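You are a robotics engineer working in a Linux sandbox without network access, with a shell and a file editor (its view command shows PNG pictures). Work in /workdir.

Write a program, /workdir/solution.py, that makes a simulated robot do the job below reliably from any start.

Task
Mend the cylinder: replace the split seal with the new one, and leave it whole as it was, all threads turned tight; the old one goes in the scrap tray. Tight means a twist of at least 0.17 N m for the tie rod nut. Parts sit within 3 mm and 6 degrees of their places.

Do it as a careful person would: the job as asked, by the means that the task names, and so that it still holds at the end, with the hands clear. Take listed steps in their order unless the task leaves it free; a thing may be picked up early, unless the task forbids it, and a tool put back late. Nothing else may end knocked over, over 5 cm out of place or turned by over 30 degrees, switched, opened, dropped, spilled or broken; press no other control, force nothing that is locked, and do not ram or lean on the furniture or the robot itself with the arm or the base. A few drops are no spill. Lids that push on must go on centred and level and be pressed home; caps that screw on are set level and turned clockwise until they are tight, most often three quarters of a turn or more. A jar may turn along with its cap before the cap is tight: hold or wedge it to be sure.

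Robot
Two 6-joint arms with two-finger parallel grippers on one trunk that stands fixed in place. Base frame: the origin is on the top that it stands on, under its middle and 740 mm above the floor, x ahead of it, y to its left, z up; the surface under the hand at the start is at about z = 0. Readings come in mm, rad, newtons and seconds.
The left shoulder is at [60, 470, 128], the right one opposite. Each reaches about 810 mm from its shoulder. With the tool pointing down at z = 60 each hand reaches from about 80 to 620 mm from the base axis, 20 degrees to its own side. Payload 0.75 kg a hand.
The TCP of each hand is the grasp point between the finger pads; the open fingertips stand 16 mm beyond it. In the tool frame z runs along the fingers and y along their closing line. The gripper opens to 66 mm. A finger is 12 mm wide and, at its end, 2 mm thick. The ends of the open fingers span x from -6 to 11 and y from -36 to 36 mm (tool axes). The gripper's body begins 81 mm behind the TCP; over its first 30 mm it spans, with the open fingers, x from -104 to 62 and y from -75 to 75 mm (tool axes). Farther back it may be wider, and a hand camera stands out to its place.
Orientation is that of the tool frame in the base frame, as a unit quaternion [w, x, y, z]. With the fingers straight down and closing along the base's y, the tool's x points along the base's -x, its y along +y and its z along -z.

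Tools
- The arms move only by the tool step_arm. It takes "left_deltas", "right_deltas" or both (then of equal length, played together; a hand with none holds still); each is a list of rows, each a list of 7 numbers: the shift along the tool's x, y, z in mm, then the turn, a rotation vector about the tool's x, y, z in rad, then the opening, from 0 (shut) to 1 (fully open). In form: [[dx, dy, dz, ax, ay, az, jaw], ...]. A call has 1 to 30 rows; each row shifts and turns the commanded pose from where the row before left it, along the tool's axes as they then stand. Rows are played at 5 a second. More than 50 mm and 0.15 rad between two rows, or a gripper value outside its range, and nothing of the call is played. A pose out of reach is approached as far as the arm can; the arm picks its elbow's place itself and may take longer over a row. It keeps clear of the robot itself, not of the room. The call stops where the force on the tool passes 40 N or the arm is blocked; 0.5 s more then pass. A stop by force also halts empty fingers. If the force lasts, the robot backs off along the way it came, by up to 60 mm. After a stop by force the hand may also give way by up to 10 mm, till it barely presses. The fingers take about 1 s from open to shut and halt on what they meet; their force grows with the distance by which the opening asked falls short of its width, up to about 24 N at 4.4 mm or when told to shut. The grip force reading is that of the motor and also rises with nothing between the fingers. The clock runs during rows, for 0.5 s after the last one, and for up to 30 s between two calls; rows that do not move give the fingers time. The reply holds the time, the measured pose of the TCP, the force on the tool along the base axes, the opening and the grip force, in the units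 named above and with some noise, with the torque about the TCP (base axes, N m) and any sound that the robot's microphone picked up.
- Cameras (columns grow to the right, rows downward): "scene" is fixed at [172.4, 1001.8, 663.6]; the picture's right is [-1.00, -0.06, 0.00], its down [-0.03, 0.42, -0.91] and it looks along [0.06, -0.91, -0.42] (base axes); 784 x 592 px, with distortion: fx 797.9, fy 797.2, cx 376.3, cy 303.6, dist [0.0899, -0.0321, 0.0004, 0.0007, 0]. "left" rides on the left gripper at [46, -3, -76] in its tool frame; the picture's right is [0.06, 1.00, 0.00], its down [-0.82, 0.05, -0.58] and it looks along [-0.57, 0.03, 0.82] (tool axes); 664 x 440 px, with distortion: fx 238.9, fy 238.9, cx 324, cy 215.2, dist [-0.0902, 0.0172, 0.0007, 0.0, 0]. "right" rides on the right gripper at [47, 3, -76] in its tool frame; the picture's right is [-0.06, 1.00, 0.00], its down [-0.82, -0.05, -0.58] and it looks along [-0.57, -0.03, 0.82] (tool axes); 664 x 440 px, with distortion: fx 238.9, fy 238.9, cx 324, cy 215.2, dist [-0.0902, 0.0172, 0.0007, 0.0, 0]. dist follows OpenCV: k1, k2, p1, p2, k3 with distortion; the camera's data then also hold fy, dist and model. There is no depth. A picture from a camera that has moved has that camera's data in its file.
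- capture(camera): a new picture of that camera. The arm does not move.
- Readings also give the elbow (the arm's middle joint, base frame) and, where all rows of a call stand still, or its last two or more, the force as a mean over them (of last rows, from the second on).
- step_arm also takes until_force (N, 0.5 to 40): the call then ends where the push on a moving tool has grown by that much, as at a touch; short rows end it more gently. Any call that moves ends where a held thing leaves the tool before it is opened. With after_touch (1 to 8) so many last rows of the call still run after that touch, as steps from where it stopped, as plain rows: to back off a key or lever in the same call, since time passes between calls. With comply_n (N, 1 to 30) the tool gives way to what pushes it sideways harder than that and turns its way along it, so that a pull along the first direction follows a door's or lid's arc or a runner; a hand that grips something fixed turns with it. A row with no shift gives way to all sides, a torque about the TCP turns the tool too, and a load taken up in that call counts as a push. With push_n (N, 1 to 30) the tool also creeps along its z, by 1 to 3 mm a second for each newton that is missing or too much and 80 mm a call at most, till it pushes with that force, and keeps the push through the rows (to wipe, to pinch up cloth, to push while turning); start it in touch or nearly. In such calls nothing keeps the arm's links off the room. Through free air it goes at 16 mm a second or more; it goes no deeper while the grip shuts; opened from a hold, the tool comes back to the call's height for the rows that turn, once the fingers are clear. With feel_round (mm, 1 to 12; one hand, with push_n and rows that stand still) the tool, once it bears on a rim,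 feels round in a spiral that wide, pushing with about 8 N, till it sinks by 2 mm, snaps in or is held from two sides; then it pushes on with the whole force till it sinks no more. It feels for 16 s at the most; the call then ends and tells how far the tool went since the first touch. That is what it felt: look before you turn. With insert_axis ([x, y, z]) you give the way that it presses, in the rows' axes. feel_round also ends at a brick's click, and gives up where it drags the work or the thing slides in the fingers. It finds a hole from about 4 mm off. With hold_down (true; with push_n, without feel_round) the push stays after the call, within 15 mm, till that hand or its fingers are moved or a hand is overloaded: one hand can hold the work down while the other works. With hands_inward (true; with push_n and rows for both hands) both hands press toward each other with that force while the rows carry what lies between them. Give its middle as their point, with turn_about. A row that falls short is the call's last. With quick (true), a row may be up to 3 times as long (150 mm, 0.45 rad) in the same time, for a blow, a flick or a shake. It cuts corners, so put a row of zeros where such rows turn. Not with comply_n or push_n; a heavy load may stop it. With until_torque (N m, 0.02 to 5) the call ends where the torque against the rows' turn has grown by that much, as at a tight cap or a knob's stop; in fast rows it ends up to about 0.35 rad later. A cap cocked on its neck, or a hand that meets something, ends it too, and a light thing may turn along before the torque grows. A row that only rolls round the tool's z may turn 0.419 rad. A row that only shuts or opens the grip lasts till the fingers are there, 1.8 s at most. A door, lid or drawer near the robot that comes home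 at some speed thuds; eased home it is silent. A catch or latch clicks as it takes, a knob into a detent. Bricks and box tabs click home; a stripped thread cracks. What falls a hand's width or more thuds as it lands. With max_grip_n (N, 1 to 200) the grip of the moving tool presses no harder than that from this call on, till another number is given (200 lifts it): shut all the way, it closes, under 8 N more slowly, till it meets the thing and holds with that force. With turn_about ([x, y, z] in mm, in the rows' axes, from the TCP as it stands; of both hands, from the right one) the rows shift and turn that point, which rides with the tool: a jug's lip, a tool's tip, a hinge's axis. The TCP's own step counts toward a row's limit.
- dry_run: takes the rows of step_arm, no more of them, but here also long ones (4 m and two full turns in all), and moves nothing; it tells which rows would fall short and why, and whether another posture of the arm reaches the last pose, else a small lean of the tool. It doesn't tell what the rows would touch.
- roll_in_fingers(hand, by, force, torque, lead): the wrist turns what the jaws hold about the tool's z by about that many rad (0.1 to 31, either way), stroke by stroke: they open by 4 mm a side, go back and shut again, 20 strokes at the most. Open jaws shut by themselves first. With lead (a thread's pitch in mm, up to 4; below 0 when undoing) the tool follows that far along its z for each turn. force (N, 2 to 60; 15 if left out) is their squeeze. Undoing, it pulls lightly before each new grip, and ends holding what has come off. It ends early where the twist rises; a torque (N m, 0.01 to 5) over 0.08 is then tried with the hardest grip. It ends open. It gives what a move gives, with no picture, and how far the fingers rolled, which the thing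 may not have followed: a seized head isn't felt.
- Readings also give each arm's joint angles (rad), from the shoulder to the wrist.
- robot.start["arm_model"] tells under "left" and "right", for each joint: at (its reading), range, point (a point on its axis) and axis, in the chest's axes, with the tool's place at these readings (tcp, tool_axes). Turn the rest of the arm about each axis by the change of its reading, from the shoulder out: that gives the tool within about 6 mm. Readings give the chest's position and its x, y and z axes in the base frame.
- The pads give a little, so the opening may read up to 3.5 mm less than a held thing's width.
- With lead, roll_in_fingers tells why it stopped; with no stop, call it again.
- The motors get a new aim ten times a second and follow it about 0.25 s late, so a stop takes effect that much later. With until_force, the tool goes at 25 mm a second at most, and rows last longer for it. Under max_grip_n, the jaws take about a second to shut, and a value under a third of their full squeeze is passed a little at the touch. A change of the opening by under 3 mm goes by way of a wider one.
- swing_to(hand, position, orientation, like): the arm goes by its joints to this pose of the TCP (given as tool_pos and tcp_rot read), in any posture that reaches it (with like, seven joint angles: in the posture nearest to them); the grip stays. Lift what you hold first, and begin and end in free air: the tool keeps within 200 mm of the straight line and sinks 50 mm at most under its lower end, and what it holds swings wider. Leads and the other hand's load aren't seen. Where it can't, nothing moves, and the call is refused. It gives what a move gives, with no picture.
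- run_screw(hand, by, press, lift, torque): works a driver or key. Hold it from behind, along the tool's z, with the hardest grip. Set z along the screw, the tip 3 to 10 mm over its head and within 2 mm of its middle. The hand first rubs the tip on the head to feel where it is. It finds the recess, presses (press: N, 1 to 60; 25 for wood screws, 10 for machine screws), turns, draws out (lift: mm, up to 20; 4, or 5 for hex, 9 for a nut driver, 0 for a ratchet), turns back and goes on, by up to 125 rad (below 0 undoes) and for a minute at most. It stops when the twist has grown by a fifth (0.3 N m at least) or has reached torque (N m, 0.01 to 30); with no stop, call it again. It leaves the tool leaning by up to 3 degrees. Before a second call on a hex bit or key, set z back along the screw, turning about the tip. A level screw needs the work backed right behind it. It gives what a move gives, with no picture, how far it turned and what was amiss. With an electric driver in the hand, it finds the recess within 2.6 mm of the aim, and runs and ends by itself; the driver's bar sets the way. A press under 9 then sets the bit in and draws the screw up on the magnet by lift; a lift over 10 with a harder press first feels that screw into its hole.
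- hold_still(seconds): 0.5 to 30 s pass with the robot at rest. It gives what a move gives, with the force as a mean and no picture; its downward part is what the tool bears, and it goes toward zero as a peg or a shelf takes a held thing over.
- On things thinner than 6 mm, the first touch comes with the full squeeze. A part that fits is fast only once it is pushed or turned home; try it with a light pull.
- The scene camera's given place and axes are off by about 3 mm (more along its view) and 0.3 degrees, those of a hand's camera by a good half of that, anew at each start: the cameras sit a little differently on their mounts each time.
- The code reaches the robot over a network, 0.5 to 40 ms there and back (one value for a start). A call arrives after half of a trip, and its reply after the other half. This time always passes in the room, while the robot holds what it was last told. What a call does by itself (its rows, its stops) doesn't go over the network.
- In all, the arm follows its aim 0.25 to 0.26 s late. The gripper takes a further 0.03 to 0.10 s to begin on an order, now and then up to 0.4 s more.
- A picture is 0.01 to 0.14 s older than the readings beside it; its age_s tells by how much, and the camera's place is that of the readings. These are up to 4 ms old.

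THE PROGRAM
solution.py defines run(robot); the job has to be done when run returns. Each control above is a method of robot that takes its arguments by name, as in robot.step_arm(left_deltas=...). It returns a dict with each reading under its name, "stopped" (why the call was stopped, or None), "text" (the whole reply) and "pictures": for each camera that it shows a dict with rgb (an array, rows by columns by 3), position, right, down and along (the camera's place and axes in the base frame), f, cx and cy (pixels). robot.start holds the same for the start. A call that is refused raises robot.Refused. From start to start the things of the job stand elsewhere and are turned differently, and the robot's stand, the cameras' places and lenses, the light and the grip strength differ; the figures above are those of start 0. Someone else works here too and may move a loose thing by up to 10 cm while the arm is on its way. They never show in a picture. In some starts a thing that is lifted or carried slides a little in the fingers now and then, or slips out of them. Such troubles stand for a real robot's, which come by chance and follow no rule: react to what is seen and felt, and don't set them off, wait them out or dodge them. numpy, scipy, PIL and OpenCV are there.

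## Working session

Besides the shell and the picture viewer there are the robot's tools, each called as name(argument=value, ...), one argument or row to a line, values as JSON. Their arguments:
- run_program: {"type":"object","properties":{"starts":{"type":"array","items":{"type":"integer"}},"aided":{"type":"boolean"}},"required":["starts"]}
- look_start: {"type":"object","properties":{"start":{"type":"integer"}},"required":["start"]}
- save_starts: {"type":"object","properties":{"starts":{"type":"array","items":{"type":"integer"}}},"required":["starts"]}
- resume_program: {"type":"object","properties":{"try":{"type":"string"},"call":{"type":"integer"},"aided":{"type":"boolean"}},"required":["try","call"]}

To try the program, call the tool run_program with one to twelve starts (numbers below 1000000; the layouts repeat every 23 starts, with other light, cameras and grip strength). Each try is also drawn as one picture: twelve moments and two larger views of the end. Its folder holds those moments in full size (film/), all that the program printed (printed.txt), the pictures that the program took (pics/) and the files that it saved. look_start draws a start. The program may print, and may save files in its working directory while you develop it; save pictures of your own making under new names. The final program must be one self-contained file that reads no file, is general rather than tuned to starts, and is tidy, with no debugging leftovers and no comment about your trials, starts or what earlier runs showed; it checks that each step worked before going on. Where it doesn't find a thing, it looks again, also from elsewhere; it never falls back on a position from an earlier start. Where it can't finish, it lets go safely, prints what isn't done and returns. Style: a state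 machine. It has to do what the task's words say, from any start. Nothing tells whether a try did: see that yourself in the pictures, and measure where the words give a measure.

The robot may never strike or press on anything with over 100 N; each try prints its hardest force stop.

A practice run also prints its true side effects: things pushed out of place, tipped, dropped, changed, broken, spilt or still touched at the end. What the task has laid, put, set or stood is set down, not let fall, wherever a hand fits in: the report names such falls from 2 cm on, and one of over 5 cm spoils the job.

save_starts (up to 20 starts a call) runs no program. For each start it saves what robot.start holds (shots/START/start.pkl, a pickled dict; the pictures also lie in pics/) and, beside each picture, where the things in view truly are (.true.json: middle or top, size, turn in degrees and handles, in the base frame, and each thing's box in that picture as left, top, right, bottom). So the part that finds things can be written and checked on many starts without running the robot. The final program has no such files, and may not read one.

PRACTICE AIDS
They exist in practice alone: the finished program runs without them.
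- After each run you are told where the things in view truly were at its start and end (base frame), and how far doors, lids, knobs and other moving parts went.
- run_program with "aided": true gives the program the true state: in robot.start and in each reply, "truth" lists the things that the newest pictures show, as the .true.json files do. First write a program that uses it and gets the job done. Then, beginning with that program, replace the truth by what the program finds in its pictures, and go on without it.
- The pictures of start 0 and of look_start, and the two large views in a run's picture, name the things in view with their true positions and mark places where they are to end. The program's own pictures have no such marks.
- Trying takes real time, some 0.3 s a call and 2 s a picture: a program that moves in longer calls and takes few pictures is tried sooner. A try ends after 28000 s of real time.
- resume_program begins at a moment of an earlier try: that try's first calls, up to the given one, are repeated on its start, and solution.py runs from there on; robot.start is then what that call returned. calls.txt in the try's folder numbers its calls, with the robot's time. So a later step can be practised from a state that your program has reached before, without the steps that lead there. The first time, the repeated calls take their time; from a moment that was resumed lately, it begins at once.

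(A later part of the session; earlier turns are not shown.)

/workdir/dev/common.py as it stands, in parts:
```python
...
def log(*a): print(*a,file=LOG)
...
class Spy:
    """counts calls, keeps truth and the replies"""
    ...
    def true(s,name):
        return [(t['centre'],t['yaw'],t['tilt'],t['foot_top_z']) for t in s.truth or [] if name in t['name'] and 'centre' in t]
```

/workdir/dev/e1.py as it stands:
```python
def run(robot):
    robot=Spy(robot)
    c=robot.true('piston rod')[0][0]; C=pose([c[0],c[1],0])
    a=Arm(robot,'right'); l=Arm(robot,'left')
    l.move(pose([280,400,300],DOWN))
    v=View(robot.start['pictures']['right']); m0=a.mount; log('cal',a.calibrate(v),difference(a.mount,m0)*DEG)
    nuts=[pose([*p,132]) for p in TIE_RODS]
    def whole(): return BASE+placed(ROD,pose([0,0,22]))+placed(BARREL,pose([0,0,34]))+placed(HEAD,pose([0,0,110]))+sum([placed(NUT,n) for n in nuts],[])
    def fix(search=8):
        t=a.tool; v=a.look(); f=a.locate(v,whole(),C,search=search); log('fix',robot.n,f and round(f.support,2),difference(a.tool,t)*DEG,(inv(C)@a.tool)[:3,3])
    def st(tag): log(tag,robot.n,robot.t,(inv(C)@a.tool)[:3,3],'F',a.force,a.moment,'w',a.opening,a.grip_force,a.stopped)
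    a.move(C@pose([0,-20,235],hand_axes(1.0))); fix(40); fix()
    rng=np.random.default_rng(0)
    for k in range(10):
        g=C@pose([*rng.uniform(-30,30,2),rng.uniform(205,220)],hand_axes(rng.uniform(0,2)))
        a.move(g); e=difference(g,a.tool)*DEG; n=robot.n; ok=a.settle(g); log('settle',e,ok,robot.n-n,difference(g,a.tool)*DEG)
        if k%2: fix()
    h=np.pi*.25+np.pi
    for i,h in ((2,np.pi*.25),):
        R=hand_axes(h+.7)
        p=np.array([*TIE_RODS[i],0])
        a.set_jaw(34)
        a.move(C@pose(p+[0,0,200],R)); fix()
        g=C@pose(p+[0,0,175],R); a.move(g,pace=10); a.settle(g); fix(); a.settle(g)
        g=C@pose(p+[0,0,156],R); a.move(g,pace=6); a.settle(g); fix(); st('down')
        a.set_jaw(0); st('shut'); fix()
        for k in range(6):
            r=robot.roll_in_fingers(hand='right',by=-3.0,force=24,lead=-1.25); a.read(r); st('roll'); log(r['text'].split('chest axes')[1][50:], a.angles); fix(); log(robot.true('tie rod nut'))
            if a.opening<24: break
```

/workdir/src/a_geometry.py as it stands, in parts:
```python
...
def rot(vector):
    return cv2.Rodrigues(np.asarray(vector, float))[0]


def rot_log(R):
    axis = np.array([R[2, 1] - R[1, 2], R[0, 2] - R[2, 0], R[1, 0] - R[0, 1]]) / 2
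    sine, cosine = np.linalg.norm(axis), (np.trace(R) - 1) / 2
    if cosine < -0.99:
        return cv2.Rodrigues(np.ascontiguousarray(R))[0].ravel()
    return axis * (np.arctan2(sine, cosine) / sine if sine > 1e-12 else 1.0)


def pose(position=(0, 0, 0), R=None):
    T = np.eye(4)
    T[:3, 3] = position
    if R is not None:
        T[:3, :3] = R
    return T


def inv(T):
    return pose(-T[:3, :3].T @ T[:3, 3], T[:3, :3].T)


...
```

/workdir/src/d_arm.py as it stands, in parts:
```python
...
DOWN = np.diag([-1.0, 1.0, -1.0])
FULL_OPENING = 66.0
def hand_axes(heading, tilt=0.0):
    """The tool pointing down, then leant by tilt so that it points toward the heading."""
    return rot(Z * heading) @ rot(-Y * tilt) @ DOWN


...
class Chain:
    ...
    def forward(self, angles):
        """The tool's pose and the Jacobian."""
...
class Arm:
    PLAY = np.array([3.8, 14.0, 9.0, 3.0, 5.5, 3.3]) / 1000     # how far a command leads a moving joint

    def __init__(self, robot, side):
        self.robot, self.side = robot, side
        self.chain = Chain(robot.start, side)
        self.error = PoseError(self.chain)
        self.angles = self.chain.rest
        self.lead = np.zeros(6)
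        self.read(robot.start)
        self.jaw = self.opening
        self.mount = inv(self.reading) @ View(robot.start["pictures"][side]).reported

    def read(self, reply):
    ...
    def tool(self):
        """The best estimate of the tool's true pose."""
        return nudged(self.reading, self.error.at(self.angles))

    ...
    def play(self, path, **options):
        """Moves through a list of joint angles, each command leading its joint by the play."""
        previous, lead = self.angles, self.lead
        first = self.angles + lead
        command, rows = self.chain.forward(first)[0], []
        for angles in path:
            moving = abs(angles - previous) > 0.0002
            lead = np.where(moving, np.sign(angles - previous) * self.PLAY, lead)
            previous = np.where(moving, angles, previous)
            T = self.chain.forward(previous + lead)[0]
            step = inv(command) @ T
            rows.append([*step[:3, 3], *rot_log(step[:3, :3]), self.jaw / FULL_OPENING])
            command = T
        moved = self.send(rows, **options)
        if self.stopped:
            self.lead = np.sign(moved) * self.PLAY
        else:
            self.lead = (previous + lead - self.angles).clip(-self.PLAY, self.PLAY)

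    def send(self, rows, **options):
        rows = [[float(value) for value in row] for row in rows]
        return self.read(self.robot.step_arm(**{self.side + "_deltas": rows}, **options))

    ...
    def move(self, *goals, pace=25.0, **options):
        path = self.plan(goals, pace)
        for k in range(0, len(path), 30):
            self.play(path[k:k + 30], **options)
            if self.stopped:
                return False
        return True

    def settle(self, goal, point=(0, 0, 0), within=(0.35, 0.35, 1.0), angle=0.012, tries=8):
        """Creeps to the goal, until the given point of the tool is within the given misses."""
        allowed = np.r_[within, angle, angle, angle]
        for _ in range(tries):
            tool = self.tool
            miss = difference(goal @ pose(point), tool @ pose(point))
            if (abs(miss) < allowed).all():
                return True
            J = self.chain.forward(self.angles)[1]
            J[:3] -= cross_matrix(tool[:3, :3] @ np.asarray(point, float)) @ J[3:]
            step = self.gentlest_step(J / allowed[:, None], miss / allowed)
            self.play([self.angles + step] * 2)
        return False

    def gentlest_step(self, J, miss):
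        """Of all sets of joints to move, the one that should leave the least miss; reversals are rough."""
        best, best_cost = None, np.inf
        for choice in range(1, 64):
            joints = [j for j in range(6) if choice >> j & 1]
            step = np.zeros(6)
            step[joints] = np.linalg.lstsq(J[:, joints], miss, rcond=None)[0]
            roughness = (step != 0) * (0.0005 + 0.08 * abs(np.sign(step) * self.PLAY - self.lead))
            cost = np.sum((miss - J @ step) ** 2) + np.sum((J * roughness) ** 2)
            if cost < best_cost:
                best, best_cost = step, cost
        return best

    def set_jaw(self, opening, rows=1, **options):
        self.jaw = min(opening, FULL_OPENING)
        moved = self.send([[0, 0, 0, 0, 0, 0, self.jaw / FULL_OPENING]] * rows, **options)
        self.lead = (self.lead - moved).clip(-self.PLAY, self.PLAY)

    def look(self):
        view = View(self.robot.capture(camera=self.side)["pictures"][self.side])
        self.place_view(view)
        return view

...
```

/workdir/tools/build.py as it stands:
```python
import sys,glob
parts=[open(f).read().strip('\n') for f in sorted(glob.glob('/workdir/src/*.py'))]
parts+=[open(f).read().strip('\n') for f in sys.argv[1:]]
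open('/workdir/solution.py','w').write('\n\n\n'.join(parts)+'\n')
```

run_program(
  starts=[3],
  aided=true,
)

```text
start 3: the program ran to its end; ended at 302 s after 131 calls; force stops 0; side effects: cy nut2 is still touched; picture: runs/004_start3/film.png
truly, at the start (base frame, mm): piston rod middle [243.0, 0.0, 98.0], turned -90.0 degrees; new seal middle [76.0, -81.0, 7.0], turned 63.0 degrees; cylinder barrel middle [243.0, 0.0, 74.0], turned -90.0 degrees; cylinder head middle [237.0, 0.0, 129.0], turned -90.0 degrees; tie rod nut middle [215.0, 28.0, 143.0], turned -90.0 degrees; tie rod nut middle [271.0, 28.0, 143.0], turned -90.0 degrees; tie rod nut middle [215.0, -28.0, 143.0], turned -90.0 degrees; tie rod nut middle [271.0, -28.0, 143.0], turned -90.0 degrees; scrap tray top [243.0, -290.0, 4.0], turned -90.0 degrees; scrap tray middle [243.0, -290.0, 11.0], turned -90.0 degrees; leaflet middle [537.0, 103.0, 133.0], turned -89.0 degrees; yellow-capped suction cup middle [68.0, -230.0, 22.0], turned -80.0 degrees
truly, at the end (base frame, mm): piston rod middle [243.0, 0.0, 98.0], turned -90.0 degrees; new seal middle [76.0, -81.0, 7.0], turned 63.0 degrees; cylinder barrel middle [243.0, 0.0, 74.0], turned -90.0 degrees; cylinder head middle [237.0, 0.0, 130.0], turned -90.0 degrees; tie rod nut middle [215.0, 28.0, 143.0], turned -90.0 degrees; tie rod nut middle [271.0, 28.0, 143.0], turned -90.0 degrees; tie rod nut middle [215.0, -28.0, 144.0], turned -152.0 degrees; tie rod nut middle [271.0, -28.0, 143.0], turned -90.0 degrees; scrap tray top [243.0, -290.0, 4.0], turned -90.0 degrees; yellow-capped suction cup middle [68.0, -230.0, 22.0], turned -80.0 degrees; brass stem nut middle [278.0, 480.0, 7.0], turned -90.0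 degrees; bellows cup middle [348.0, 480.0, 15.0], turned -90.0 degrees; scrap tray middle [243.0, -290.0, 11.0], turned -90.0 degrees; brass stem nut middle [278.0, 545.0, 7.0], turned -90.0 degrees; bellows cup middle [348.0, 545.0, 15.0], turned -90.0 degrees; backing plate middle [206.0, 550.0, 16.0], turned -90.0 degrees
```

```bash
cd /workdir; R=$(ls -d runs/* | tail -1); cat $R/log.txt; grep -v "\[\] \[" $R/replies.txt | grep -v capture | cut -c1-400 | tail
```

```text
cal True [-0.17  0.49  1.01 -0.03  0.04  0.09]
fix 3 0.91 [ 3.24 -3.77 -1.19 -1.68 -0.35 -3.29] [  1.92 -24.43 231.51]
fix 4 None [0. 0. 0. 0. 0. 0.] [  1.92 -24.43 231.51]
settle [ 0.09 -2.41  6.43  0.49 -0.08 -0.36] False 8 [ 0.01  0.42 -0.67 -0.78 -0.11  0.01]
settle [-0.34  0.12 -6.49 -0.67  0.48  0.13] False 8 [  0.59   1.6  -16.07  -1.37   1.04   0.08]
fix 23 0.93 [-1.36 -1.04 -1.02 -0.09  0.09  0.05] [ 16.84  22.13 229.16]
settle [ 0.64 -0.44  7.81  0.99 -0.45 -0.47] False 8 [ 0.66  0.8  -2.97 -0.27  0.62 -0.2 ]
settle [-1.8  -1.87  5.55  0.66 -0.36  0.2 ] False 8 [-0.23  0.81  1.56 -0.52 -0.05 -0.3 ]
fix 42 0.89 [ 0.08  0.72 -0.19 -0.03  0.04  0.05] [ 21.76 -28.08 214.19]
settle [-0.53  2.81 -8.68 -0.76  0.4   0.14] False 8 [ 0.26  0.76 -0.75  0.2   0.74 -0.05]
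settle [ 0.98  0.49 -2.2  -0.2   0.23  0.31] False 8 [-0.8  -0.05 -1.1   0.49 -0.3   0.04]
fix 61 0.91 [ 0.15 -0.45 -0.1  -0.08 -0.   -0.01] [-27.35 -22.93 216.07]
settle [-0.72  0.91  0.92  0.15 -0.13  0.22] False 8 [-0.32 -0.12  1.82  0.45 -0.75 -0.02]
settle [ 0.33 -0.5   2.06  0.36 -0.25 -0.24] True 7 [ 0.1  -0.03  0.65 -0.39  0.42 -0.11]
fix 79 0.92 [ 0.05  0.71  0.12 -0.    0.    0.12] [ 11.08   9.77 214.8 ]
settle [ 0.37  0.49 -0.87 -0.13  0.16 -0.07] True 2 [-0.01 -0.1   0.54 -0.34  0.43  0.13]
settle [ 0.3   2.95 -8.34 -0.79  0.    0.08] False 8 [ 0.81  0.09 -2.28 -0.83 -0.67  0.1 ]
fix 92 0.93 [-0.05 -0.03  0.41 -0.07 -0.03 -0.01] [ -1.72  23.25 221.69]
fix 95 0.87 [ 0.02 -0.2  -0.45 -0.07  0.05 -0.07] [-27.99 -29.36 197.53]
fix 105 0.87 [ 0.33 -0.06  0.02  0.02 -0.01  0.06] [-27.18 -26.71 170.19]
fix 123 0.83 [-0.08 -0.04 -0.32 -0.02  0.06 -0.03] [-28.4  -28.68 154.27]
down 123 132.2 [-28.4  -28.68 154.27] F [ 2.1  3.1 -4.5] [ 0.35 -0.15 -0.01] w 33.9 0.1 None
shut 124 133.4 [-28.22 -28.72 154.68] F [ 3.6  7.5 -0.4] [-0.25  0.14 -0.01] w 21.5 26.1 None
fix 125 0.83 [ 0.    0.02 -0.04  0.   -0.01 -0.01] [-28.22 -28.7  154.64]
roll 126 198.4 [-26.21 -27.37 169.09] F [-2.3 -5.4 -5. ] [ 0.34 -0.13 -0.01] w 65.4 0.0 the force on the tool changed by as much as was asked; the commanded pose is now the measured one
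0]]
stopped: the force on the tool changed by as much as was asked; the commanded pose is now the measured one
fingers rolled: -2.304
strokes: 4 [ 1.24  0.38  1.23  0.    1.5  -3.06]
fix 127 0.85 [-0.48 -0.29 -0.27 -0.04 -0.11 -0.04] [-26.69 -27.66 168.82]
[([215.0, 28.0, 143.0], -90.0, 0, [132.0, 154.0]), ([271.0, 28.0, 143.0], -90.0, 0, [132.0, 154.0]), ([215.0, -28.0, 143.0], 35.0, 0, [132.0, 154.0]), ([271.0, -28.0, 143.0], -90.0, 0, [132.0, 154.0])]
roll 128 273.9 [-28.45 -28.39 169.31] F [2.7 6.7 3.8] [-0.3   0.05  0.02] w 54.0 0.1 None
0]]
fingers rolled: -2.862
strokes: 6 [ 1.24  0.38  1.24  0.    1.5  -2.13]
fix 129 0.87 [ 0.14  0.22  0.28 -0.14  0.07  0.02] [-28.31 -28.17 169.59]
[([215.0, 28.0, 143.0], -90.0, 0, [132.0, 154.0]), ([271.0, 28.0, 143.0], -90.0, 0, [132.0, 154.0]), ([215.0, -28.0, 144.0], 173.0, 0, [133.0, 155.0]), ([271.0, -28.0, 143.0], -90.0, 0, [132.0, 154.0])]
roll 130 301.9 [-28.32 -28.35 169.53] F [-1.8 -7.6  0.9] [ 0.38 -0.03 -0.04] w 21.2 26.5 the arm has no room for the strokes
0]]
fingers rolled: -0.576
strokes: 4
stopped: the arm has no room for the strokes [ 1.25  0.38  1.24 -0.    1.5  -3.06]
fix 131 0.82 [-0.07 -0.08 -0.1  -0.02 -0.07 -0.05] [-28.38 -28.42 169.43]
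[([215.0, 28.0, 143.0], -90.0, 0, [132.0, 154.0]), ([271.0, 28.0, 143.0], -90.0, 0, [132.0, 154.0]), ([215.0, -28.0, 144.0], -152.0, 0, [133.0, 155.0]), ([271.0, -28.0, 143.0], -90.0, 0, [132.0, 154.0])]
126 roll_in_fingers {'hand': 'right', 'by': -3.0, 'force': 24, 'lead': -1.25} ['stopped: the force on the tool changed by as much as was asked; the commanded pose is now the measured one', 'fingers rolled: -2.304', 'strokes: 4'] [212.5, -23.6, 170.8] [-2.3, -5.4, -5.0] [0.34, -0.13, -0.01] 65.4 0.0
128 roll_in_fingers {'hand': 'right', 'by': -3.0, 'force': 24, 'lead': -1.25} ['fingers rolled: -2.862', 'strokes: 6'] [210.9, -24.2, 171.2] [2.7, 6.7, 3.8] [-0.3, 0.05, 0.02] 54.0 0.1
130 roll_in_fingers {'hand': 'right', 'by': -3.0, 'force': 24, 'lead': -1.25} ['fingers rolled: -0.576', 'strokes: 4', 'stopped: the arm has no room for the strokes'] [210.8, -24.5, 171.1] [-1.8, -7.6, 0.9] [0.38, -0.03, -0.04] 21.2 26.5
```

```bash
cd /workdir; cat > dev/e2.py <<'E'
def run(robot):
    robot=Spy(robot)
    a=Arm(robot,'right')
    a.move(pose([243,-120,230],hand_axes(1.0)))
    q=a.angles+a.lead; out=[]
    def go(qs,tag):
        nonlocal q
        rows=[]
        for n in qs:
            s=inv(a.chain.forward(q)[0])@a.chain.forward(n)[0]; rows.append([*s[:3,3],*rot_log(s[:3,:3]),1]); q=n
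        a.send(rows); out.append((tag,q.copy(),a.angles.copy(),a.force,a.moment,robot.t))
    P=a.PLAY; q0=q.copy()
    for s in (1,-1):
        for k in range(24): go([q+s*P/5],'ramp')
    for k in range(5): go([q],'still')
    for s in (1,-1,1,-1):
        go([q+s*P*3],'big'); go([q],'still'); go([q]*10,'still10')
        for k in range(4): go([q+s*np.full(6,.001)],'small')
    rng=np.random.default_rng(0)
    for k in range(12):
        t=q0+rng.normal(0,.02,6)
        n=8 if k%2 else 4
        go([t+P*1.5*(-1)**i*(1-i/n) for i in range(n+1)],'dither%d'%n); go([q]*5,'still')
    for j in range(6):
        for s in (1,-1):
            for k in range(3): go([q+s*np.eye(6)[j]*.02],'single%d'%j)
    pickle.dump(out,open('out.pkl','wb'))
E
python3 tools/build.py dev/common.py dev/e2.py
```

```text
(no output)
```

run_program(
  starts=[3],
)

```text
start 3: the program ran to its end; ended at 140 s after 142 calls; force stops 0; side effects: none; picture: runs/005_start3/film.png
truly, at the start (base frame, mm): piston rod middle [243.0, 0.0, 98.0], turned -90.0 degrees; new seal middle [76.0, -81.0, 7.0], turned 63.0 degrees; cylinder barrel middle [243.0, 0.0, 74.0], turned -90.0 degrees; cylinder head middle [237.0, 0.0, 129.0], turned -90.0 degrees; tie rod nut middle [215.0, 28.0, 143.0], turned -90.0 degrees; tie rod nut middle [271.0, 28.0, 143.0], turned -90.0 degrees; tie rod nut middle [215.0, -28.0, 143.0], turned -90.0 degrees; tie rod nut middle [271.0, -28.0, 143.0], turned -90.0 degrees; scrap tray top [243.0, -290.0, 4.0], turned -90.0 degrees; scrap tray middle [243.0, -290.0, 11.0], turned -90.0 degrees; leaflet middle [537.0, 103.0, 133.0], turned -89.0 degrees; yellow-capped suction cup middle [68.0, -230.0, 22.0], turned -80.0 degrees
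truly, at the end (base frame, mm): piston rod middle [243.0, 0.0, 98.0], turned -90.0 degrees; new seal middle [76.0, -81.0, 7.0], turned 63.0 degrees; cylinder barrel middle [243.0, 0.0, 74.0], turned -90.0 degrees; cylinder head middle [237.0, 0.0, 129.0], turned -90.0 degrees; tie rod nut middle [215.0, 28.0, 143.0], turned -90.0 degrees; tie rod nut middle [271.0, 28.0, 143.0], turned -90.0 degrees; tie rod nut middle [215.0, -28.0, 143.0], turned -90.0 degrees; tie rod nut middle [271.0, -28.0, 143.0], turned -90.0 degrees; scrap tray top [243.0, -290.0, 4.0], turned -90.0 degrees; scrap tray middle [243.0, -290.0, 11.0], turned -90.0 degrees; yellow-capped suction cup middle [68.0, -230.0, 22.0], turned -80.0 degrees; leaflet middle [537.0, 103.0, 133.0], turned -89.0 degrees
```

```bash
cd /workdir; R=$(ls -d runs/* | tail -1); python3 - $R <<'E'
import pickle,sys,numpy as np
np.set_printoptions(suppress=True,linewidth=200,precision=1)
o=pickle.load(open(sys.argv[1]+'/out.pkl','rb')); q0=o[0][2]
p=o[0]
for i,e in enumerate(o):
    if (i<48 and i%2==0 and i>8) or 48<=i<67 or (81<=i<105 and (i%2 or i<86)) or (i>=105 and i%3==2): print(e[0],'dcmd',(e[1]-p[1])*1000,'dq',(e[2]-p[2])*1000,'lead',(e[1]-e[2])*1000)
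    p=e
E
```

```text
ramp dcmd [0.8 2.8 1.8 0.6 1.1 0.7] dq [ 1.1  0.7  0.1 -0.2  1.8  1.7] lead [ 0.1 11.4  5.7  0.9  0.   3.6]
ramp dcmd [0.8 2.8 1.8 0.6 1.1 0.7] dq [ 0.6  3.7  4.4  1.8 -1.1  0.8] lead [ 0.3 11.8  4.2 -0.3  3.9  4.4]
ramp dcmd [0.8 2.8 1.8 0.6 1.1 0.7] dq [ 1.6 11.7 -0.5 -0.2  6.1  0.2] lead [-0.5  6.1  5.7  1.  -0.6  5.3]
ramp dcmd [0.8 2.8 1.8 0.6 1.1 0.7] dq [ 0.8 -0.4  2.7 -0.5  0.1 -0.3] lead [-1.2 11.9  6.3  2.8  1.6  5.1]
ramp dcmd [0.8 2.8 1.8 0.6 1.1 0.7] dq [ 0.3  0.1  1.3 -0.1  0.1  0.1] lead [-0.3  9.8  9.1  1.8 -0.2  5.6]
ramp dcmd [0.8 2.8 1.8 0.6 1.1 0.7] dq [ 0.4  3.8  0.2 -0.   0.7 -0.2] lead [ 0.8 11.2  6.4  2.8  1.6  7.2]
ramp dcmd [0.8 2.8 1.8 0.6 1.1 0.7] dq [-0.1  4.5  0.6  3.1  0.7 -0. ] lead [ 0.3 10.5  8.3  1.1  3.5  7.1]
ramp dcmd [-0.8 -2.8 -1.8 -0.6 -1.1 -0.7] dq [ 0.2  0.4  0.4 -0.1  0.5  0.1] lead [-2.7  2.7  7.5  1.3 -3.9  5.7]
ramp dcmd [-0.8 -2.8 -1.8 -0.6 -1.1 -0.7] dq [-0.1 -0.1  0.2 -0.   0.1 -0. ] lead [-4.4 -3.   3.3  1.1 -3.2  4.4]
ramp dcmd [-0.8 -2.8 -1.8 -0.6 -1.1 -0.7] dq [ 0.  -0.5  0.4  0.   0.4  0. ] lead [-5.8 -9.1 -0.8  0.1 -0.2  2.8]
ramp dcmd [-0.8 -2.8 -1.8 -0.6 -1.1 -0.7] dq [ 0.2 -0.6 -0.6 -3.3 -0.4  0.1] lead [ -6.3 -13.9  -3.3   2.   -2.1   2.4]
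ramp dcmd [-0.8 -2.8 -1.8 -0.6 -1.1 -0.7] dq [-0.3 -0.5 -0.2 -1.2 -1.9 -0.1] lead [ -7.2 -19.   -5.9   2.1  -2.5   1.3]
ramp dcmd [-0.8 -2.8 -1.8 -0.6 -1.1 -0.7] dq [-0.7 -0.8 -3.6  0.1 -0.3 -0.3] lead [ -8.3 -23.4  -2.5   1.6  -4.9   0.2]
ramp dcmd [-0.8 -2.8 -1.8 -0.6 -1.1 -0.7] dq [-3.3 -3.3 -1.1  1.4  0.2 -5. ] lead [ -5.8 -25.9  -2.5   0.8  -7.6   5.4]
ramp dcmd [-0.8 -2.8 -1.8 -0.6 -1.1 -0.7] dq [-0.6 -1.1 -0.6  0.  -1.1  0.1] lead [ -4.9 -23.1  -5.2  -0.2  -1.    2.6]
ramp dcmd [-0.8 -2.8 -1.8 -0.6 -1.1 -0.7] dq [-0.7 -0.4 -3.  -0.7 -0.5 -0.3] lead [ -5.4 -27.9  -2.1   0.8  -4.2   3. ]
ramp dcmd [-0.8 -2.8 -1.8 -0.6 -1.1 -0.7] dq [-0.2 -0.3 -0.3 -0.5 -0.3 -0.1] lead [ -6.1 -25.7  -4.2   0.2   0.5   3.2]
ramp dcmd [-0.8 -2.8 -1.8 -0.6 -1.1 -0.7] dq [-0.2 -2.6 -3.3 -4.5  0.9 -0.1] lead [ -5.1 -27.3  -4.5   4.   -2.3   4.8]
ramp dcmd [-0.8 -2.8 -1.8 -0.6 -1.1 -0.7] dq [-0.6 -6.8 -1.1  0.6 -8.2  0.7] lead [ -2.5 -21.   -6.4   0.9   4.5   5.8]
still dcmd [0. 0. 0. 0. 0. 0.] dq [-0.4 -0.6 -0.1 -0.2  0.4 -0.1] lead [ -2.9 -21.7  -8.4   0.3   4.8   5.3]
still dcmd [0. 0. 0. 0. 0. 0.] dq [ 0.1  0.2 -1.4 -0.4  0.9  0. ] lead [ -3.  -21.9  -7.    0.6   3.9   5.3]
still dcmd [0. 0. 0. 0. 0. 0.] dq [ 0.2 -0.6 -0.5  0.1 -0.4  0.1] lead [ -3.1 -21.3  -6.5   0.6   4.4   5.2]
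still dcmd [0. 0. 0. 0. 0. 0.] dq [-0.  -0.5 -0.3 -0.4 -0.2 -0. ] lead [ -3.1 -20.7  -6.2   1.    4.6   5.2]
still dcmd [0. 0. 0. 0. 0. 0.] dq [ 0.2  0.2 -0.6  0.1  0.8  0.1] lead [ -3.3 -20.9  -5.6   0.9   3.8   5.2]
big dcmd [11.4 42.  27.   9.  16.5  9.9] dq [ 6.6 10.5  9.4  4.9 12.2  6.5] lead [ 1.5 10.6 12.   4.9  8.1  8.5]
still dcmd [0. 0. 0. 0. 0. 0.] dq [ 1.   2.9  1.5 -0.3  3.8  1.7] lead [ 0.4  7.8 10.5  5.3  4.3  6.9]
still10 dcmd [0. 0. 0. 0. 0. 0.] dq [ 0.3  1.7 -0.1  1.   2.   0.1] lead [ 0.1  6.1 10.5  4.3  2.3  6.8]
small dcmd [1. 1. 1. 1. 1. 1.] dq [ 1.3 -0.2  2.  -0.7 -0.2  0.5] lead [-0.1  7.3  9.5  6.   3.5  7.3]
small dcmd [1. 1. 1. 1. 1. 1.] dq [ 1.2  0.3  2.4  0.6 -0.3  1. ] lead [-0.3  7.9  8.1  6.4  4.7  7.3]
small dcmd [1. 1. 1. 1. 1. 1.] dq [ 2.  -0.1  3.2 -0.2 -0.   2. ] lead [-1.3  9.   6.   7.6  5.7  6.3]
small dcmd [1. 1. 1. 1. 1. 1.] dq [ 0.1  5.2 -0.3  3.8  5.5 -0.3] lead [-0.5  4.8  7.3  4.8  1.2  7.5]
big dcmd [-11.4 -42.  -27.   -9.  -16.5  -9.9] dq [ -7.7 -13.4  -8.1  -6.3 -11.9  -3.4] lead [ -4.2 -23.8 -11.6   2.1  -3.4   1. ]
still dcmd [0. 0. 0. 0. 0. 0.] dq [-1.4 -0.8 -0.2 -0.3  0.  -3. ] lead [ -2.8 -23.  -11.4   2.4  -3.4   4.1]
still10 dcmd [0. 0. 0. 0. 0. 0.] dq [-1.2 -0.5 -3.6  0.5 -0.6 -0.4] lead [ -1.6 -22.5  -7.8   1.9  -2.8   4.5]
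small dcmd [-1. -1. -1. -1. -1. -1.] dq [ 0.1 -0.3 -3.8  0.2  0.6  0. ] lead [ -2.8 -23.2  -5.    0.6  -4.4   3.4]
small dcmd [-1. -1. -1. -1. -1. -1.] dq [ 0.1 -0.5 -0.4 -1.  -0.3  0. ] lead [ -3.8 -23.8  -5.7   0.6  -5.1   2.4]
small dcmd [-1. -1. -1. -1. -1. -1.] dq [-0.8 -0.5 -2.1  0.1 -0.4 -1.6] lead [ -4.  -24.3  -4.6  -0.4  -5.7   3. ]
small dcmd [-1. -1. -1. -1. -1. -1.] dq [-0.4 -2.7  0.2 -4.6 -8.3 -0.2] lead [ -4.6 -22.6  -5.8   3.2   1.5   2.2]
dither4 dcmd [  2.5  -2.6  12.8   2.1 -10.7   7.2] dq [  0.3 -12.3   6.3  -2.8 -16.    5.2] lead [ -0.6 -15.5  -0.1   2.2   3.6   5.4]
still dcmd [0. 0. 0. 0. 0. 0.] dq [-0.5 -0.4  0.5  1.1  0.4 -0.2] lead [ -0.1 -15.1  -0.6   1.1   3.3   5.6]
dither8 dcmd [ 23.6  21.6 -26.9 -27.4  -1.8  -6.4] dq [ 25.8   4.1 -22.9 -27.1  -1.9  -2.1] lead [-2.4  2.4 -4.6  0.8  3.4  1.3]
still dcmd [0. 0. 0. 0. 0. 0.] dq [ 0.1  0.4 -0.9  0.   0.6  0. ] lead [-2.4  2.  -3.7  0.8  2.9  1.2]
dither4 dcmd [-72.6 -23.3 -10.8  10.7   1.6  -7.2] dq [-71.2  -5.   -6.3   9.1   0.   -9.2] lead [ -3.8 -16.3  -8.2   2.4   4.4   3.3]
dither8 dcmd [54.7 25.2 22.3 42.  -2.4 13.4] dq [56.5  4.  13.8 38.5  1.3 14.7] lead [-4.7  5.6  1.2  4.7  0.6  2.2]
dither4 dcmd [  9.8 -19.  -12.3 -45.8   4.1  -2.6] dq [  7.6   0.1  -3.  -42.8   0.1  -1.3] lead [ -2.4 -14.   -8.2   1.7   4.3   0.9]
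dither8 dcmd [-38.3  -6.1  11.7  29.3  13.4   2.7] dq [-37.5  -3.5   1.7  30.2  13.9  -1.7] lead [ -3.2 -16.    2.3   0.8   4.2   5.4]
dither4 dcmd [  7.1   1.6  18.9  19.1 -29.5  23.2] dq [  3.8  -0.4  19.1  17.6 -25.4  24.1] lead [  0.4 -13.4   2.    2.4  -0.3   4.6]
dither8 dcmd [ 40.   18.2 -10.4 -36.1  54.3   8.9] dq [ 41.2   2.2  -3.1 -37.5  50.   11.2] lead [-1.1  3.2 -5.7  3.4  4.4  2.2]
dither4 dcmd [  9.1  10.7   1.9 -17.9 -29.2 -26.1] dq [ 11.1  12.3  -1.6 -17.2 -26.6 -23. ] lead [-3.4  1.2 -1.   2.9  1.2 -0. ]
dither8 dcmd [-61.8 -18.4   1.4  38.1 -23.6 -26.4] dq [-63.7  -1.7   2.1  38.2 -24.3 -33. ] lead [ -1.6 -15.6  -0.9   2.6   2.2   6.6]
dither4 dcmd [ 17.  -31.3  26.2 -23.8  30.3   8.1] dq [ 15.2 -31.4  23.4 -22.6  27.2   8.6] lead [  0.3 -15.4   3.4   1.3   4.5   6.1]
dither8 dcmd [ 40.4  49.8 -22.1 -34.2  -5.5  18.8] dq [ 42.9  26.9 -13.4 -36.9  -3.5  25. ] lead [-2.5  7.7 -5.8  4.   2.3 -0.1]
single0 dcmd [20.  0.  0.  0.  0.  0.] dq [20.7  0.1 -0.8 -0.2  0.9  0.9] lead [ 1.4  6.5 -3.4  4.5  1.8  0.7]
single0 dcmd [-20.   0.   0.   0.   0.   0.] dq [-18.4  -0.3   0.8   0.   -0.8   0.2] lead [-7.2  6.5 -4.1  3.6  3.   2. ]
single1 dcmd [ 0. 20.  0.  0.  0.  0.] dq [ 0.5 25.9 -0.5  0.2  1.8  2.3] lead [-6.1  9.2 -4.   3.7  4.4  1.7]
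single1 dcmd [  0. -20.   0.   0.   0.   0.] dq [ -1.4 -16.8  -0.4   0.3   1.   -1.6] lead [ -4.7 -25.9  -2.6   3.5   2.6   3.3]
single2 dcmd [ 0.  0. 20.  0.  0.  0.] dq [-0.2 -0.1 20.7 -1.3  0.3 -0.3] lead [ -3.1 -19.6   2.1   3.6   6.1   5.4]
single2 dcmd [  0.   0. -20.   0.   0.   0.] dq [  0.3   0.2 -17.    0.4   0.3  -0.7] lead [ -2.6 -18.2 -15.    3.4   6.4   4. ]
single3 dcmd [ 0.  0.  0. 20.  0.  0.] dq [ 0.9 -1.  -0.2 16.7 -0.6 -0.7] lead [ -3.  -17.  -11.6   9.8   6.6   4.1]
single3 dcmd [  0.   0.   0. -20.   0.   0.] dq [  0.4  -0.2  -0.4 -17.6  -0.5  -0.8] lead [ -2.4 -16.3 -10.1  -3.5   6.    4.2]
single4 dcmd [ 0.  0.  0.  0. 20.  0.] dq [-0.4 -0.3 -0.2 -0.8 17.5 -0. ] lead [ -2.  -15.7  -8.    3.7  12.2   3.9]
single4 dcmd [  0.   0.   0.   0. -20.   0.] dq [ -0.7   0.4  -1.8   0.1 -25.1  -0.7] lead [ -1.6 -15.1  -3.8   3.5   1.4   4.5]
single5 dcmd [ 0.  0.  0.  0.  0. 20.] dq [-0.1 -0.4 -0.4  0.3  0.4 23. ] lead [ -1.7 -14.1  -2.5   3.1   4.1   3.9]
single5 dcmd [  0.   0.   0.   0.   0. -20.] dq [ -0.3  -0.5   0.3   0.5  -0.5 -17.4] lead [ -1.9 -13.7  -1.9   3.1   4.6  -3.3]
```

```bash
cd /workdir
python3 - <<'E'
s=open('src/d_arm.py').read()
s=s.replace('''    PLAY = np.array([3.8, 14.0, 9.0, 3.0, 5.5, 3.3]) / 1000     # how far a command leads a moving joint
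''','''    PLAY = np.array([3.2, 15.0, 8.5, 3.0, 5.0, 3.0]) / 1000     # how far a command leads a moving joint
    STICK = np.array([4.5, 19.0, 11.0, 5.0, 8.0, 4.5]) / 1000   # the lead at which a joint breaks loose
    JERK = np.array([1.0, 3.5, 1.6, 2.0, 2.5, 2.0]) / 1000      # how far off it then comes to rest
''')
s=s.replace('''            lead = np.where(moving, np.sign(angles - previous) * self.PLAY, lead)
''','''            way = np.sign(angles - previous)
            lead = np.where(moving, way * np.maximum(way * lead, self.PLAY), lead)
''')
s=s.replace('''            self.lead = np.sign(moved) * self.PLAY
        else:
            self.lead = (previous + lead - self.angles).clip(-self.PLAY, self.PLAY)
''','''            self.lead = np.zeros(6)
        else:
            limit = np.where(abs(moved) > 2 * self.JERK, self.PLAY, self.STICK)
            self.lead = (previous + lead - self.angles).clip(-limit, limit)
''')
s=s.replace("within=(0.35, 0.35, 1.0), angle=0.012, tries=8","within=(0.4, 0.4, 2.0), angle=0.015, tries=10")
s=s.replace("self.play([self.angles + step] * 2)","self.play([self.angles + step] * 3)")
s=s.replace("(0.0005 + 0.08 * abs(np.sign(step) * self.PLAY - self.lead))","(0.6 * self.JERK + 0.05 * abs(np.sign(step) * self.PLAY - self.lead))")
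s=s.replace("self.lead = (self.lead - moved).clip(-self.PLAY, self.PLAY)","self.lead = (self.lead - moved).clip(-self.STICK, self.STICK)")
s=s.replace('''            self.play(path[k:k + 30], **options)''','''            self.play((path + path[-1:])[k:k + 30], **options)''')
s=s.replace('''    def look(self):''','''    def roll(self, angle, **options):
        """Turns the last joint alone; a positive angle is clockwise as the hand sees it."""
        count = int(abs(angle) / 0.4) + 1
        moved = self.send([[0, 0, 0, 0, 0, angle / count, self.jaw / FULL_OPENING]] * count, **options)
        self.lead = (self.lead - moved).clip(-self.STICK, self.STICK) * (not self.stopped)
        self.lead[5] = np.sign(moved[5]) * self.PLAY[5] * (not self.stopped)
        return abs(moved[5])

    def look(self):''')
open('src/d_arm.py','w').write(s)
s=open('dev/e1.py').read()
s=s.replace("fix(40); fix()","fix(40)").replace("if k%2: fix()","pass")
s=s.replace("[0,0,156]","[0,0,159]").replace("a.set_jaw(34)","a.set_jaw(30)")
i=s.index("        a.set_jaw(0); st('shut')")
s=s[:i]+'''        for k in range(14):
            a.roll(a.angles[5]+2.85); st('back')
            if k%2: fix()
            g=pose((C@np.r_[p+[0,0,159+k*1.1],1])[:3],rot(Z*(np.arctan2(-a.tool[1,0],-a.tool[0,0])))@DOWN); n=robot.n; a.settle(g,within=(.7,.7,1.5)); log(robot.n-n)
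            a.set_jaw(0); st('shut')
            a.roll(-5.7); st('rolled')
            a.set_jaw(29); fix(); log(robot.true('tie rod nut')[2],time.time())
'''
open('dev/e1.py','w').write(s)
E
python3 tools/build.py dev/common.py dev/e1.py
```

```text
(no output)
```

run_program(
  starts=[3],
  aided=true,
)

```text
start 3: the program ran to its end; ended at 207 s after 195 calls; force stops 0; side effects: none; picture: runs/006_start3/film.png
truly, at the start (base frame, mm): piston rod middle [243.0, 0.0, 98.0], turned -90.0 degrees; new seal middle [76.0, -81.0, 7.0], turned 63.0 degrees; cylinder barrel middle [243.0, 0.0, 74.0], turned -90.0 degrees; cylinder head middle [237.0, 0.0, 129.0], turned -90.0 degrees; tie rod nut middle [215.0, 28.0, 143.0], turned -90.0 degrees; tie rod nut middle [271.0, 28.0, 143.0], turned -90.0 degrees; tie rod nut middle [215.0, -28.0, 143.0], turned -90.0 degrees; tie rod nut middle [271.0, -28.0, 143.0], turned -90.0 degrees; scrap tray top [243.0, -290.0, 4.0], turned -90.0 degrees; scrap tray middle [243.0, -290.0, 11.0], turned -90.0 degrees; leaflet middle [537.0, 103.0, 133.0], turned -89.0 degrees; yellow-capped suction cup middle [68.0, -230.0, 22.0], turned -80.0 degrees
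truly, at the end (base frame, mm): piston rod middle [243.0, 0.0, 98.0], turned -90.0 degrees; new seal middle [76.0, -81.0, 7.0], turned 63.0 degrees; cylinder barrel middle [243.0, 0.0, 74.0], turned -90.0 degrees; cylinder head middle [237.0, 0.0, 130.0], turned -90.0 degrees; tie rod nut middle [215.0, 28.0, 143.0], turned -90.0 degrees; tie rod nut middle [271.0, 28.0, 143.0], turned -90.0 degrees; tie rod nut middle [215.0, -28.0, 144.0], turned -152.0 degrees; tie rod nut middle [271.0, -28.0, 143.0], turned -90.0 degrees; scrap tray top [243.0, -290.0, 4.0], turned -90.0 degrees; yellow-capped suction cup middle [68.0, -230.0, 22.0], turned -80.0 degrees; brass stem nut middle [278.0, 480.0, 7.0], turned -90.0 degrees; bellows cup middle [348.0, 480.0, 15.0], turned -90.0 degrees; scrap tray middle [243.0, -290.0, 11.0], turned -90.0 degrees; brass stem nut middle [278.0, 545.0, 7.0], turned -90.0 degrees; bellows cup middle [348.0, 545.0, 15.0], turned -90.0 degrees; backing plate middle [206.0, 550.0, 16.0], turned -90.0 degrees
```

```bash
cd /workdir; R=$(ls -d runs/* | tail -1); cat $R/log.txt | grep -v "^back\|^fix\|^shut" | cut -c1-170; grep -v "\[\] \[" $R/replies.txt | grep -v capture | cut -c1-400 | tail
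```

```text
cal True [-0.17  0.49  1.01 -0.03  0.04  0.09]
settle [ 0.75 -1.22  7.53  0.68 -0.16 -0.38] True 2 [-0.34  0.29 -0.88 -0.32  0.06  0.27]
settle [-1.    0.62  2.76  0.22  0.19  0.13] False 10 [-0.11 -1.14  8.11  0.97 -0.22  0.27]
settle [-1.94 -1.27 14.29  1.31 -0.4   0.13] True 2 [ 0.38 -0.32 -1.97 -0.36 -0.06  0.11]
settle [ 0.45  1.03 -1.25 -0.49  0.17 -0.02] False 10 [ 0.04  0.31  0.09  0.28 -0.36  0.01]
settle [-0.24 -0.22  0.39  0.27 -0.04  0.08] True 0 [-0.24 -0.22  0.39  0.27 -0.04  0.08]
settle [ 0.34 -1.31  4.37  0.6  -0.27 -0.03] True 4 [ 0.27  0.31 -0.5  -0.16  0.39 -0.09]
settle [ 1.19  0.91 -4.98 -0.47  0.04 -0.  ] True 2 [ 0.1  -0.25 -0.28  0.03 -0.26 -0.02]
settle [-0.71 -0.2   0.36  0.22 -0.05 -0.25] True 4 [ 0.05 -0.19 -1.79  0.24  0.22 -0.03]
settle [ 0.21 -0.68  5.36  0.48 -0.31 -0.08] True 4 [ 0.4   0.38  0.48 -0.18  0.13  0.  ]
settle [ 0.5   0.11 -5.08 -0.71  0.21 -0.18] False 10 [ 0.02  1.46  5.1   0.73 -0.36  0.19]
down 74 101.3 [-27.76 -28.31 159.21] F [0.9 3.  6.5] [-0.3   0.18  0.01] w 30.1 0.1 None
0
rolled 77 108.1 [-28.33 -27.18 158.69] F [-1.3 -4.7  3.7] [ 0.23 -0.04 -0.09] w 21.1 25.7 None
([215.0, -28.0, 144.0], -152.0, 0, [133.0, 155.0]) 1797881125.9410224
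4
rolled 87 116.2 [-27.77 -28.02 159.89] F [ -6.7 -15.1  -1.1] [ 0.45 -0.16  0.  ] w 21.3 25.8 None
([215.0, -28.0, 144.0], -152.0, 0, [133.0, 155.0]) 1797881137.9099634
0
rolled 92 119.9 [-27.78 -27.72 159.95] F [-0.2 -5.5  0.7] [ 0.29  0.18 -0.03] w 20.9 26.1 None
([215.0, -28.0, 144.0], -152.0, 0, [133.0, 155.0]) 1797881144.422095
8
rolled 106 132.6 [-27.72 -27.67 162.53] F [1.7 4.6 7. ] [-0.35  0.23  0.02] w 21.3 25.9 None
([215.0, -28.0, 144.0], -152.0, 0, [133.0, 155.0]) 1797881158.266544
0
rolled 111 136.2 [-27.8  -27.58 162.28] F [3.1 5.5 9. ] [-0.36  0.29  0.03] w 21.1 25.4 None
([215.0, -28.0, 144.0], -152.0, 0, [133.0, 155.0]) 1797881164.7652154
5
rolled 122 145.9 [-27.57 -27.51 165.04] F [ -4.6 -11.6  -1.5] [ 0.34 -0.14  0.  ] w 21.3 27.0 None
([215.0, -28.0, 144.0], -152.0, 0, [133.0, 155.0]) 1797881176.1078331
2
rolled 129 152.0 [-27.72 -27.4  165.95] F [-0.5 -0.3  0.1] [0.25 0.14 0.03] w 21.0 25.6 None
([215.0, -28.0, 144.0], -152.0, 0, [133.0, 155.0]) 1797881187.0471647
3
rolled 138 159.4 [-27.49 -27.15 167.5 ] F [3.6 6.2 9.2] [-0.27  0.3  -0.02] w 21.2 26.0 None
([215.0, -28.0, 144.0], -151.0, 0, [133.0, 155.0]) 1797881201.4109068
6
rolled 149 169.2 [-27.5  -27.65 168.81] F [ 4.2 13.4  0.2] [-0.25  0.21  0.06] w 20.9 26.2 None
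([215.0, -28.0, 144.0], -151.0, 0, [133.0, 155.0]) 1797881215.4840848
0
rolled 155 173.3 [-28.16 -28.27 168.3 ] F [ 4.   8.9 -1. ] [-0.27  0.25  0.04] w 20.8 25.7 None
([215.0, -28.0, 144.0], -151.0, 0, [133.0, 155.0]) 1797881223.7759614
0
rolled 160 177.1 [-28.19 -28.31 168.75] F [ 6.2 12.6  2.3] [-0.34  0.19  0.01] w 21.2 25.9 None
([215.0, -28.0, 144.0], -152.0, 0, [133.0, 155.0]) 1797881232.778413
8
rolled 174 189.3 [-28.44 -28.26 171.56] F [3.  8.5 2.3] [-0.04  0.09  0.  ] w 0.1 19.6 None
([215.0, -28.0, 144.0], -152.0, 0, [133.0, 155.0]) 1797881247.815952
0
rolled 179 193.2 [-29.09 -28.24 171.75] F [ 1.8  3.6 -0.8] [0.07 0.05 0.03] w 0.0 20.1 None
([215.0, -28.0, 144.0], -152.0, 0, [133.0, 155.0]) 1797881253.5845704
8
rolled 193 205.7 [-26.31 -28.78 173.56] F [ 0.3  0.1 -2.1] [ 0.03 -0.13  0.  ] w 0.1 20.8 None
([215.0, -28.0, 144.0], -152.0, 0, [133.0, 155.0]) 1797881272.0374238
168 step_arm {'right_deltas': 3} ['right hand out of reach, approached as far as the arm can: row 1 (row 1: joint 6 at its end (1 is at the shoulder); short by 5.0 mm and 0.017 rad)'] [208.6, -22.4, 175.8] [2.6, 10.4, 2.6] [-0.16, -0.04, 0.0] 29.4 0.0
170 step_arm {'right_deltas': 3} ['right hand out of reach, approached as far as the arm can: row 1 (row 1: joint 6 at its end (1 is at the shoulder); short by 3.0 mm and 0.017 rad)'] [210.0, -22.6, 175.2] [5.0, 13.3, 5.2] [-0.38, -0.01, -0.01] 29.4 0.0
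174 step_arm {'right_deltas': 15} ['right hand out of reach, approached as far as the arm can: row 1 (row 1: joint 6 at its end (1 is at the shoulder); short by 3.0 mm and 0.384 rad)'] [211.0, -24.2, 173.7] [3.0, 8.5, 2.3] [-0.04, 0.09, 0.0] 0.1 19.6
177 step_arm {'right_deltas': 1} ['right hand out of reach, approached as far as the arm can: row 1 (row 1: joint 6 at its end (1 is at the shoulder); short by 1.0 mm and 0.209 rad)'] [211.0, -24.4, 173.7] [1.8, 4.3, 0.8] [0.04, 0.08, 0.04] 29.0 0.1
179 step_arm {'right_deltas': 15} ['right hand out of reach, approached as far as the arm can: row 1 (row 1: joint 6 at its end (1 is at the shoulder); short by 1.0 mm and 0.384 rad)'] [210.2, -24.2, 173.9] [1.8, 3.6, -0.8] [0.07, 0.05, 0.03] 0.0 20.1
182 step_arm {'right_deltas': 1} ['right hand out of reach, approached as far as the arm can: row 1 (row 1: joint 6 at its end (1 is at the shoulder); short by 1.0 mm and 0.209 rad)'] [209.0, -24.0, 174.0] [3.5, 7.5, 2.0] [-0.21, 0.14, -0.01] 28.7 0.0
185 step_arm {'right_deltas': 3} ['right hand out of reach, approached as far as the arm can: row 1 (row 1: joint 6 at its end (1 is at the shoulder); short by 8.0 mm and 0.017 rad)'] [207.3, -21.6, 176.7] [-2.4, -6.6, -5.9] [-0.09, -0.07, 0.0] 28.7 0.1
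187 step_arm {'right_deltas': 3} ['right hand out of reach, approached as far as the arm can: row 1 (row 1: joint 6 at its end (1 is at the shoulder); short by 7.0 mm and 0.017 rad)'] [209.2, -24.5, 174.1] [0.7, 5.1, 1.7] [-0.24, 0.08, -0.01] 28.7 0.0
190 step_arm {'right_deltas': 3} ['right hand out of reach, approached as far as the arm can: row 1 (row 1: joint 6 at its end (1 is at the shoulder); short by 3.0 mm and 0.017 rad)'] [210.3, -24.2, 174.9] [-0.7, -1.6, -4.7] [0.24, -0.09, -0.01] 28.7 0.0
193 step_arm {'right_deltas': 15} ['right hand out of reach, approached as far as the arm can: row 1 (row 1: joint 6 at its end (1 is at the shoulder); short by 1.0 mm and 0.384 rad)'] [213.0, -24.8, 175.8] [0.3, 0.1, -2.1] [0.03, -0.13, 0.0] 0.1 20.8
```

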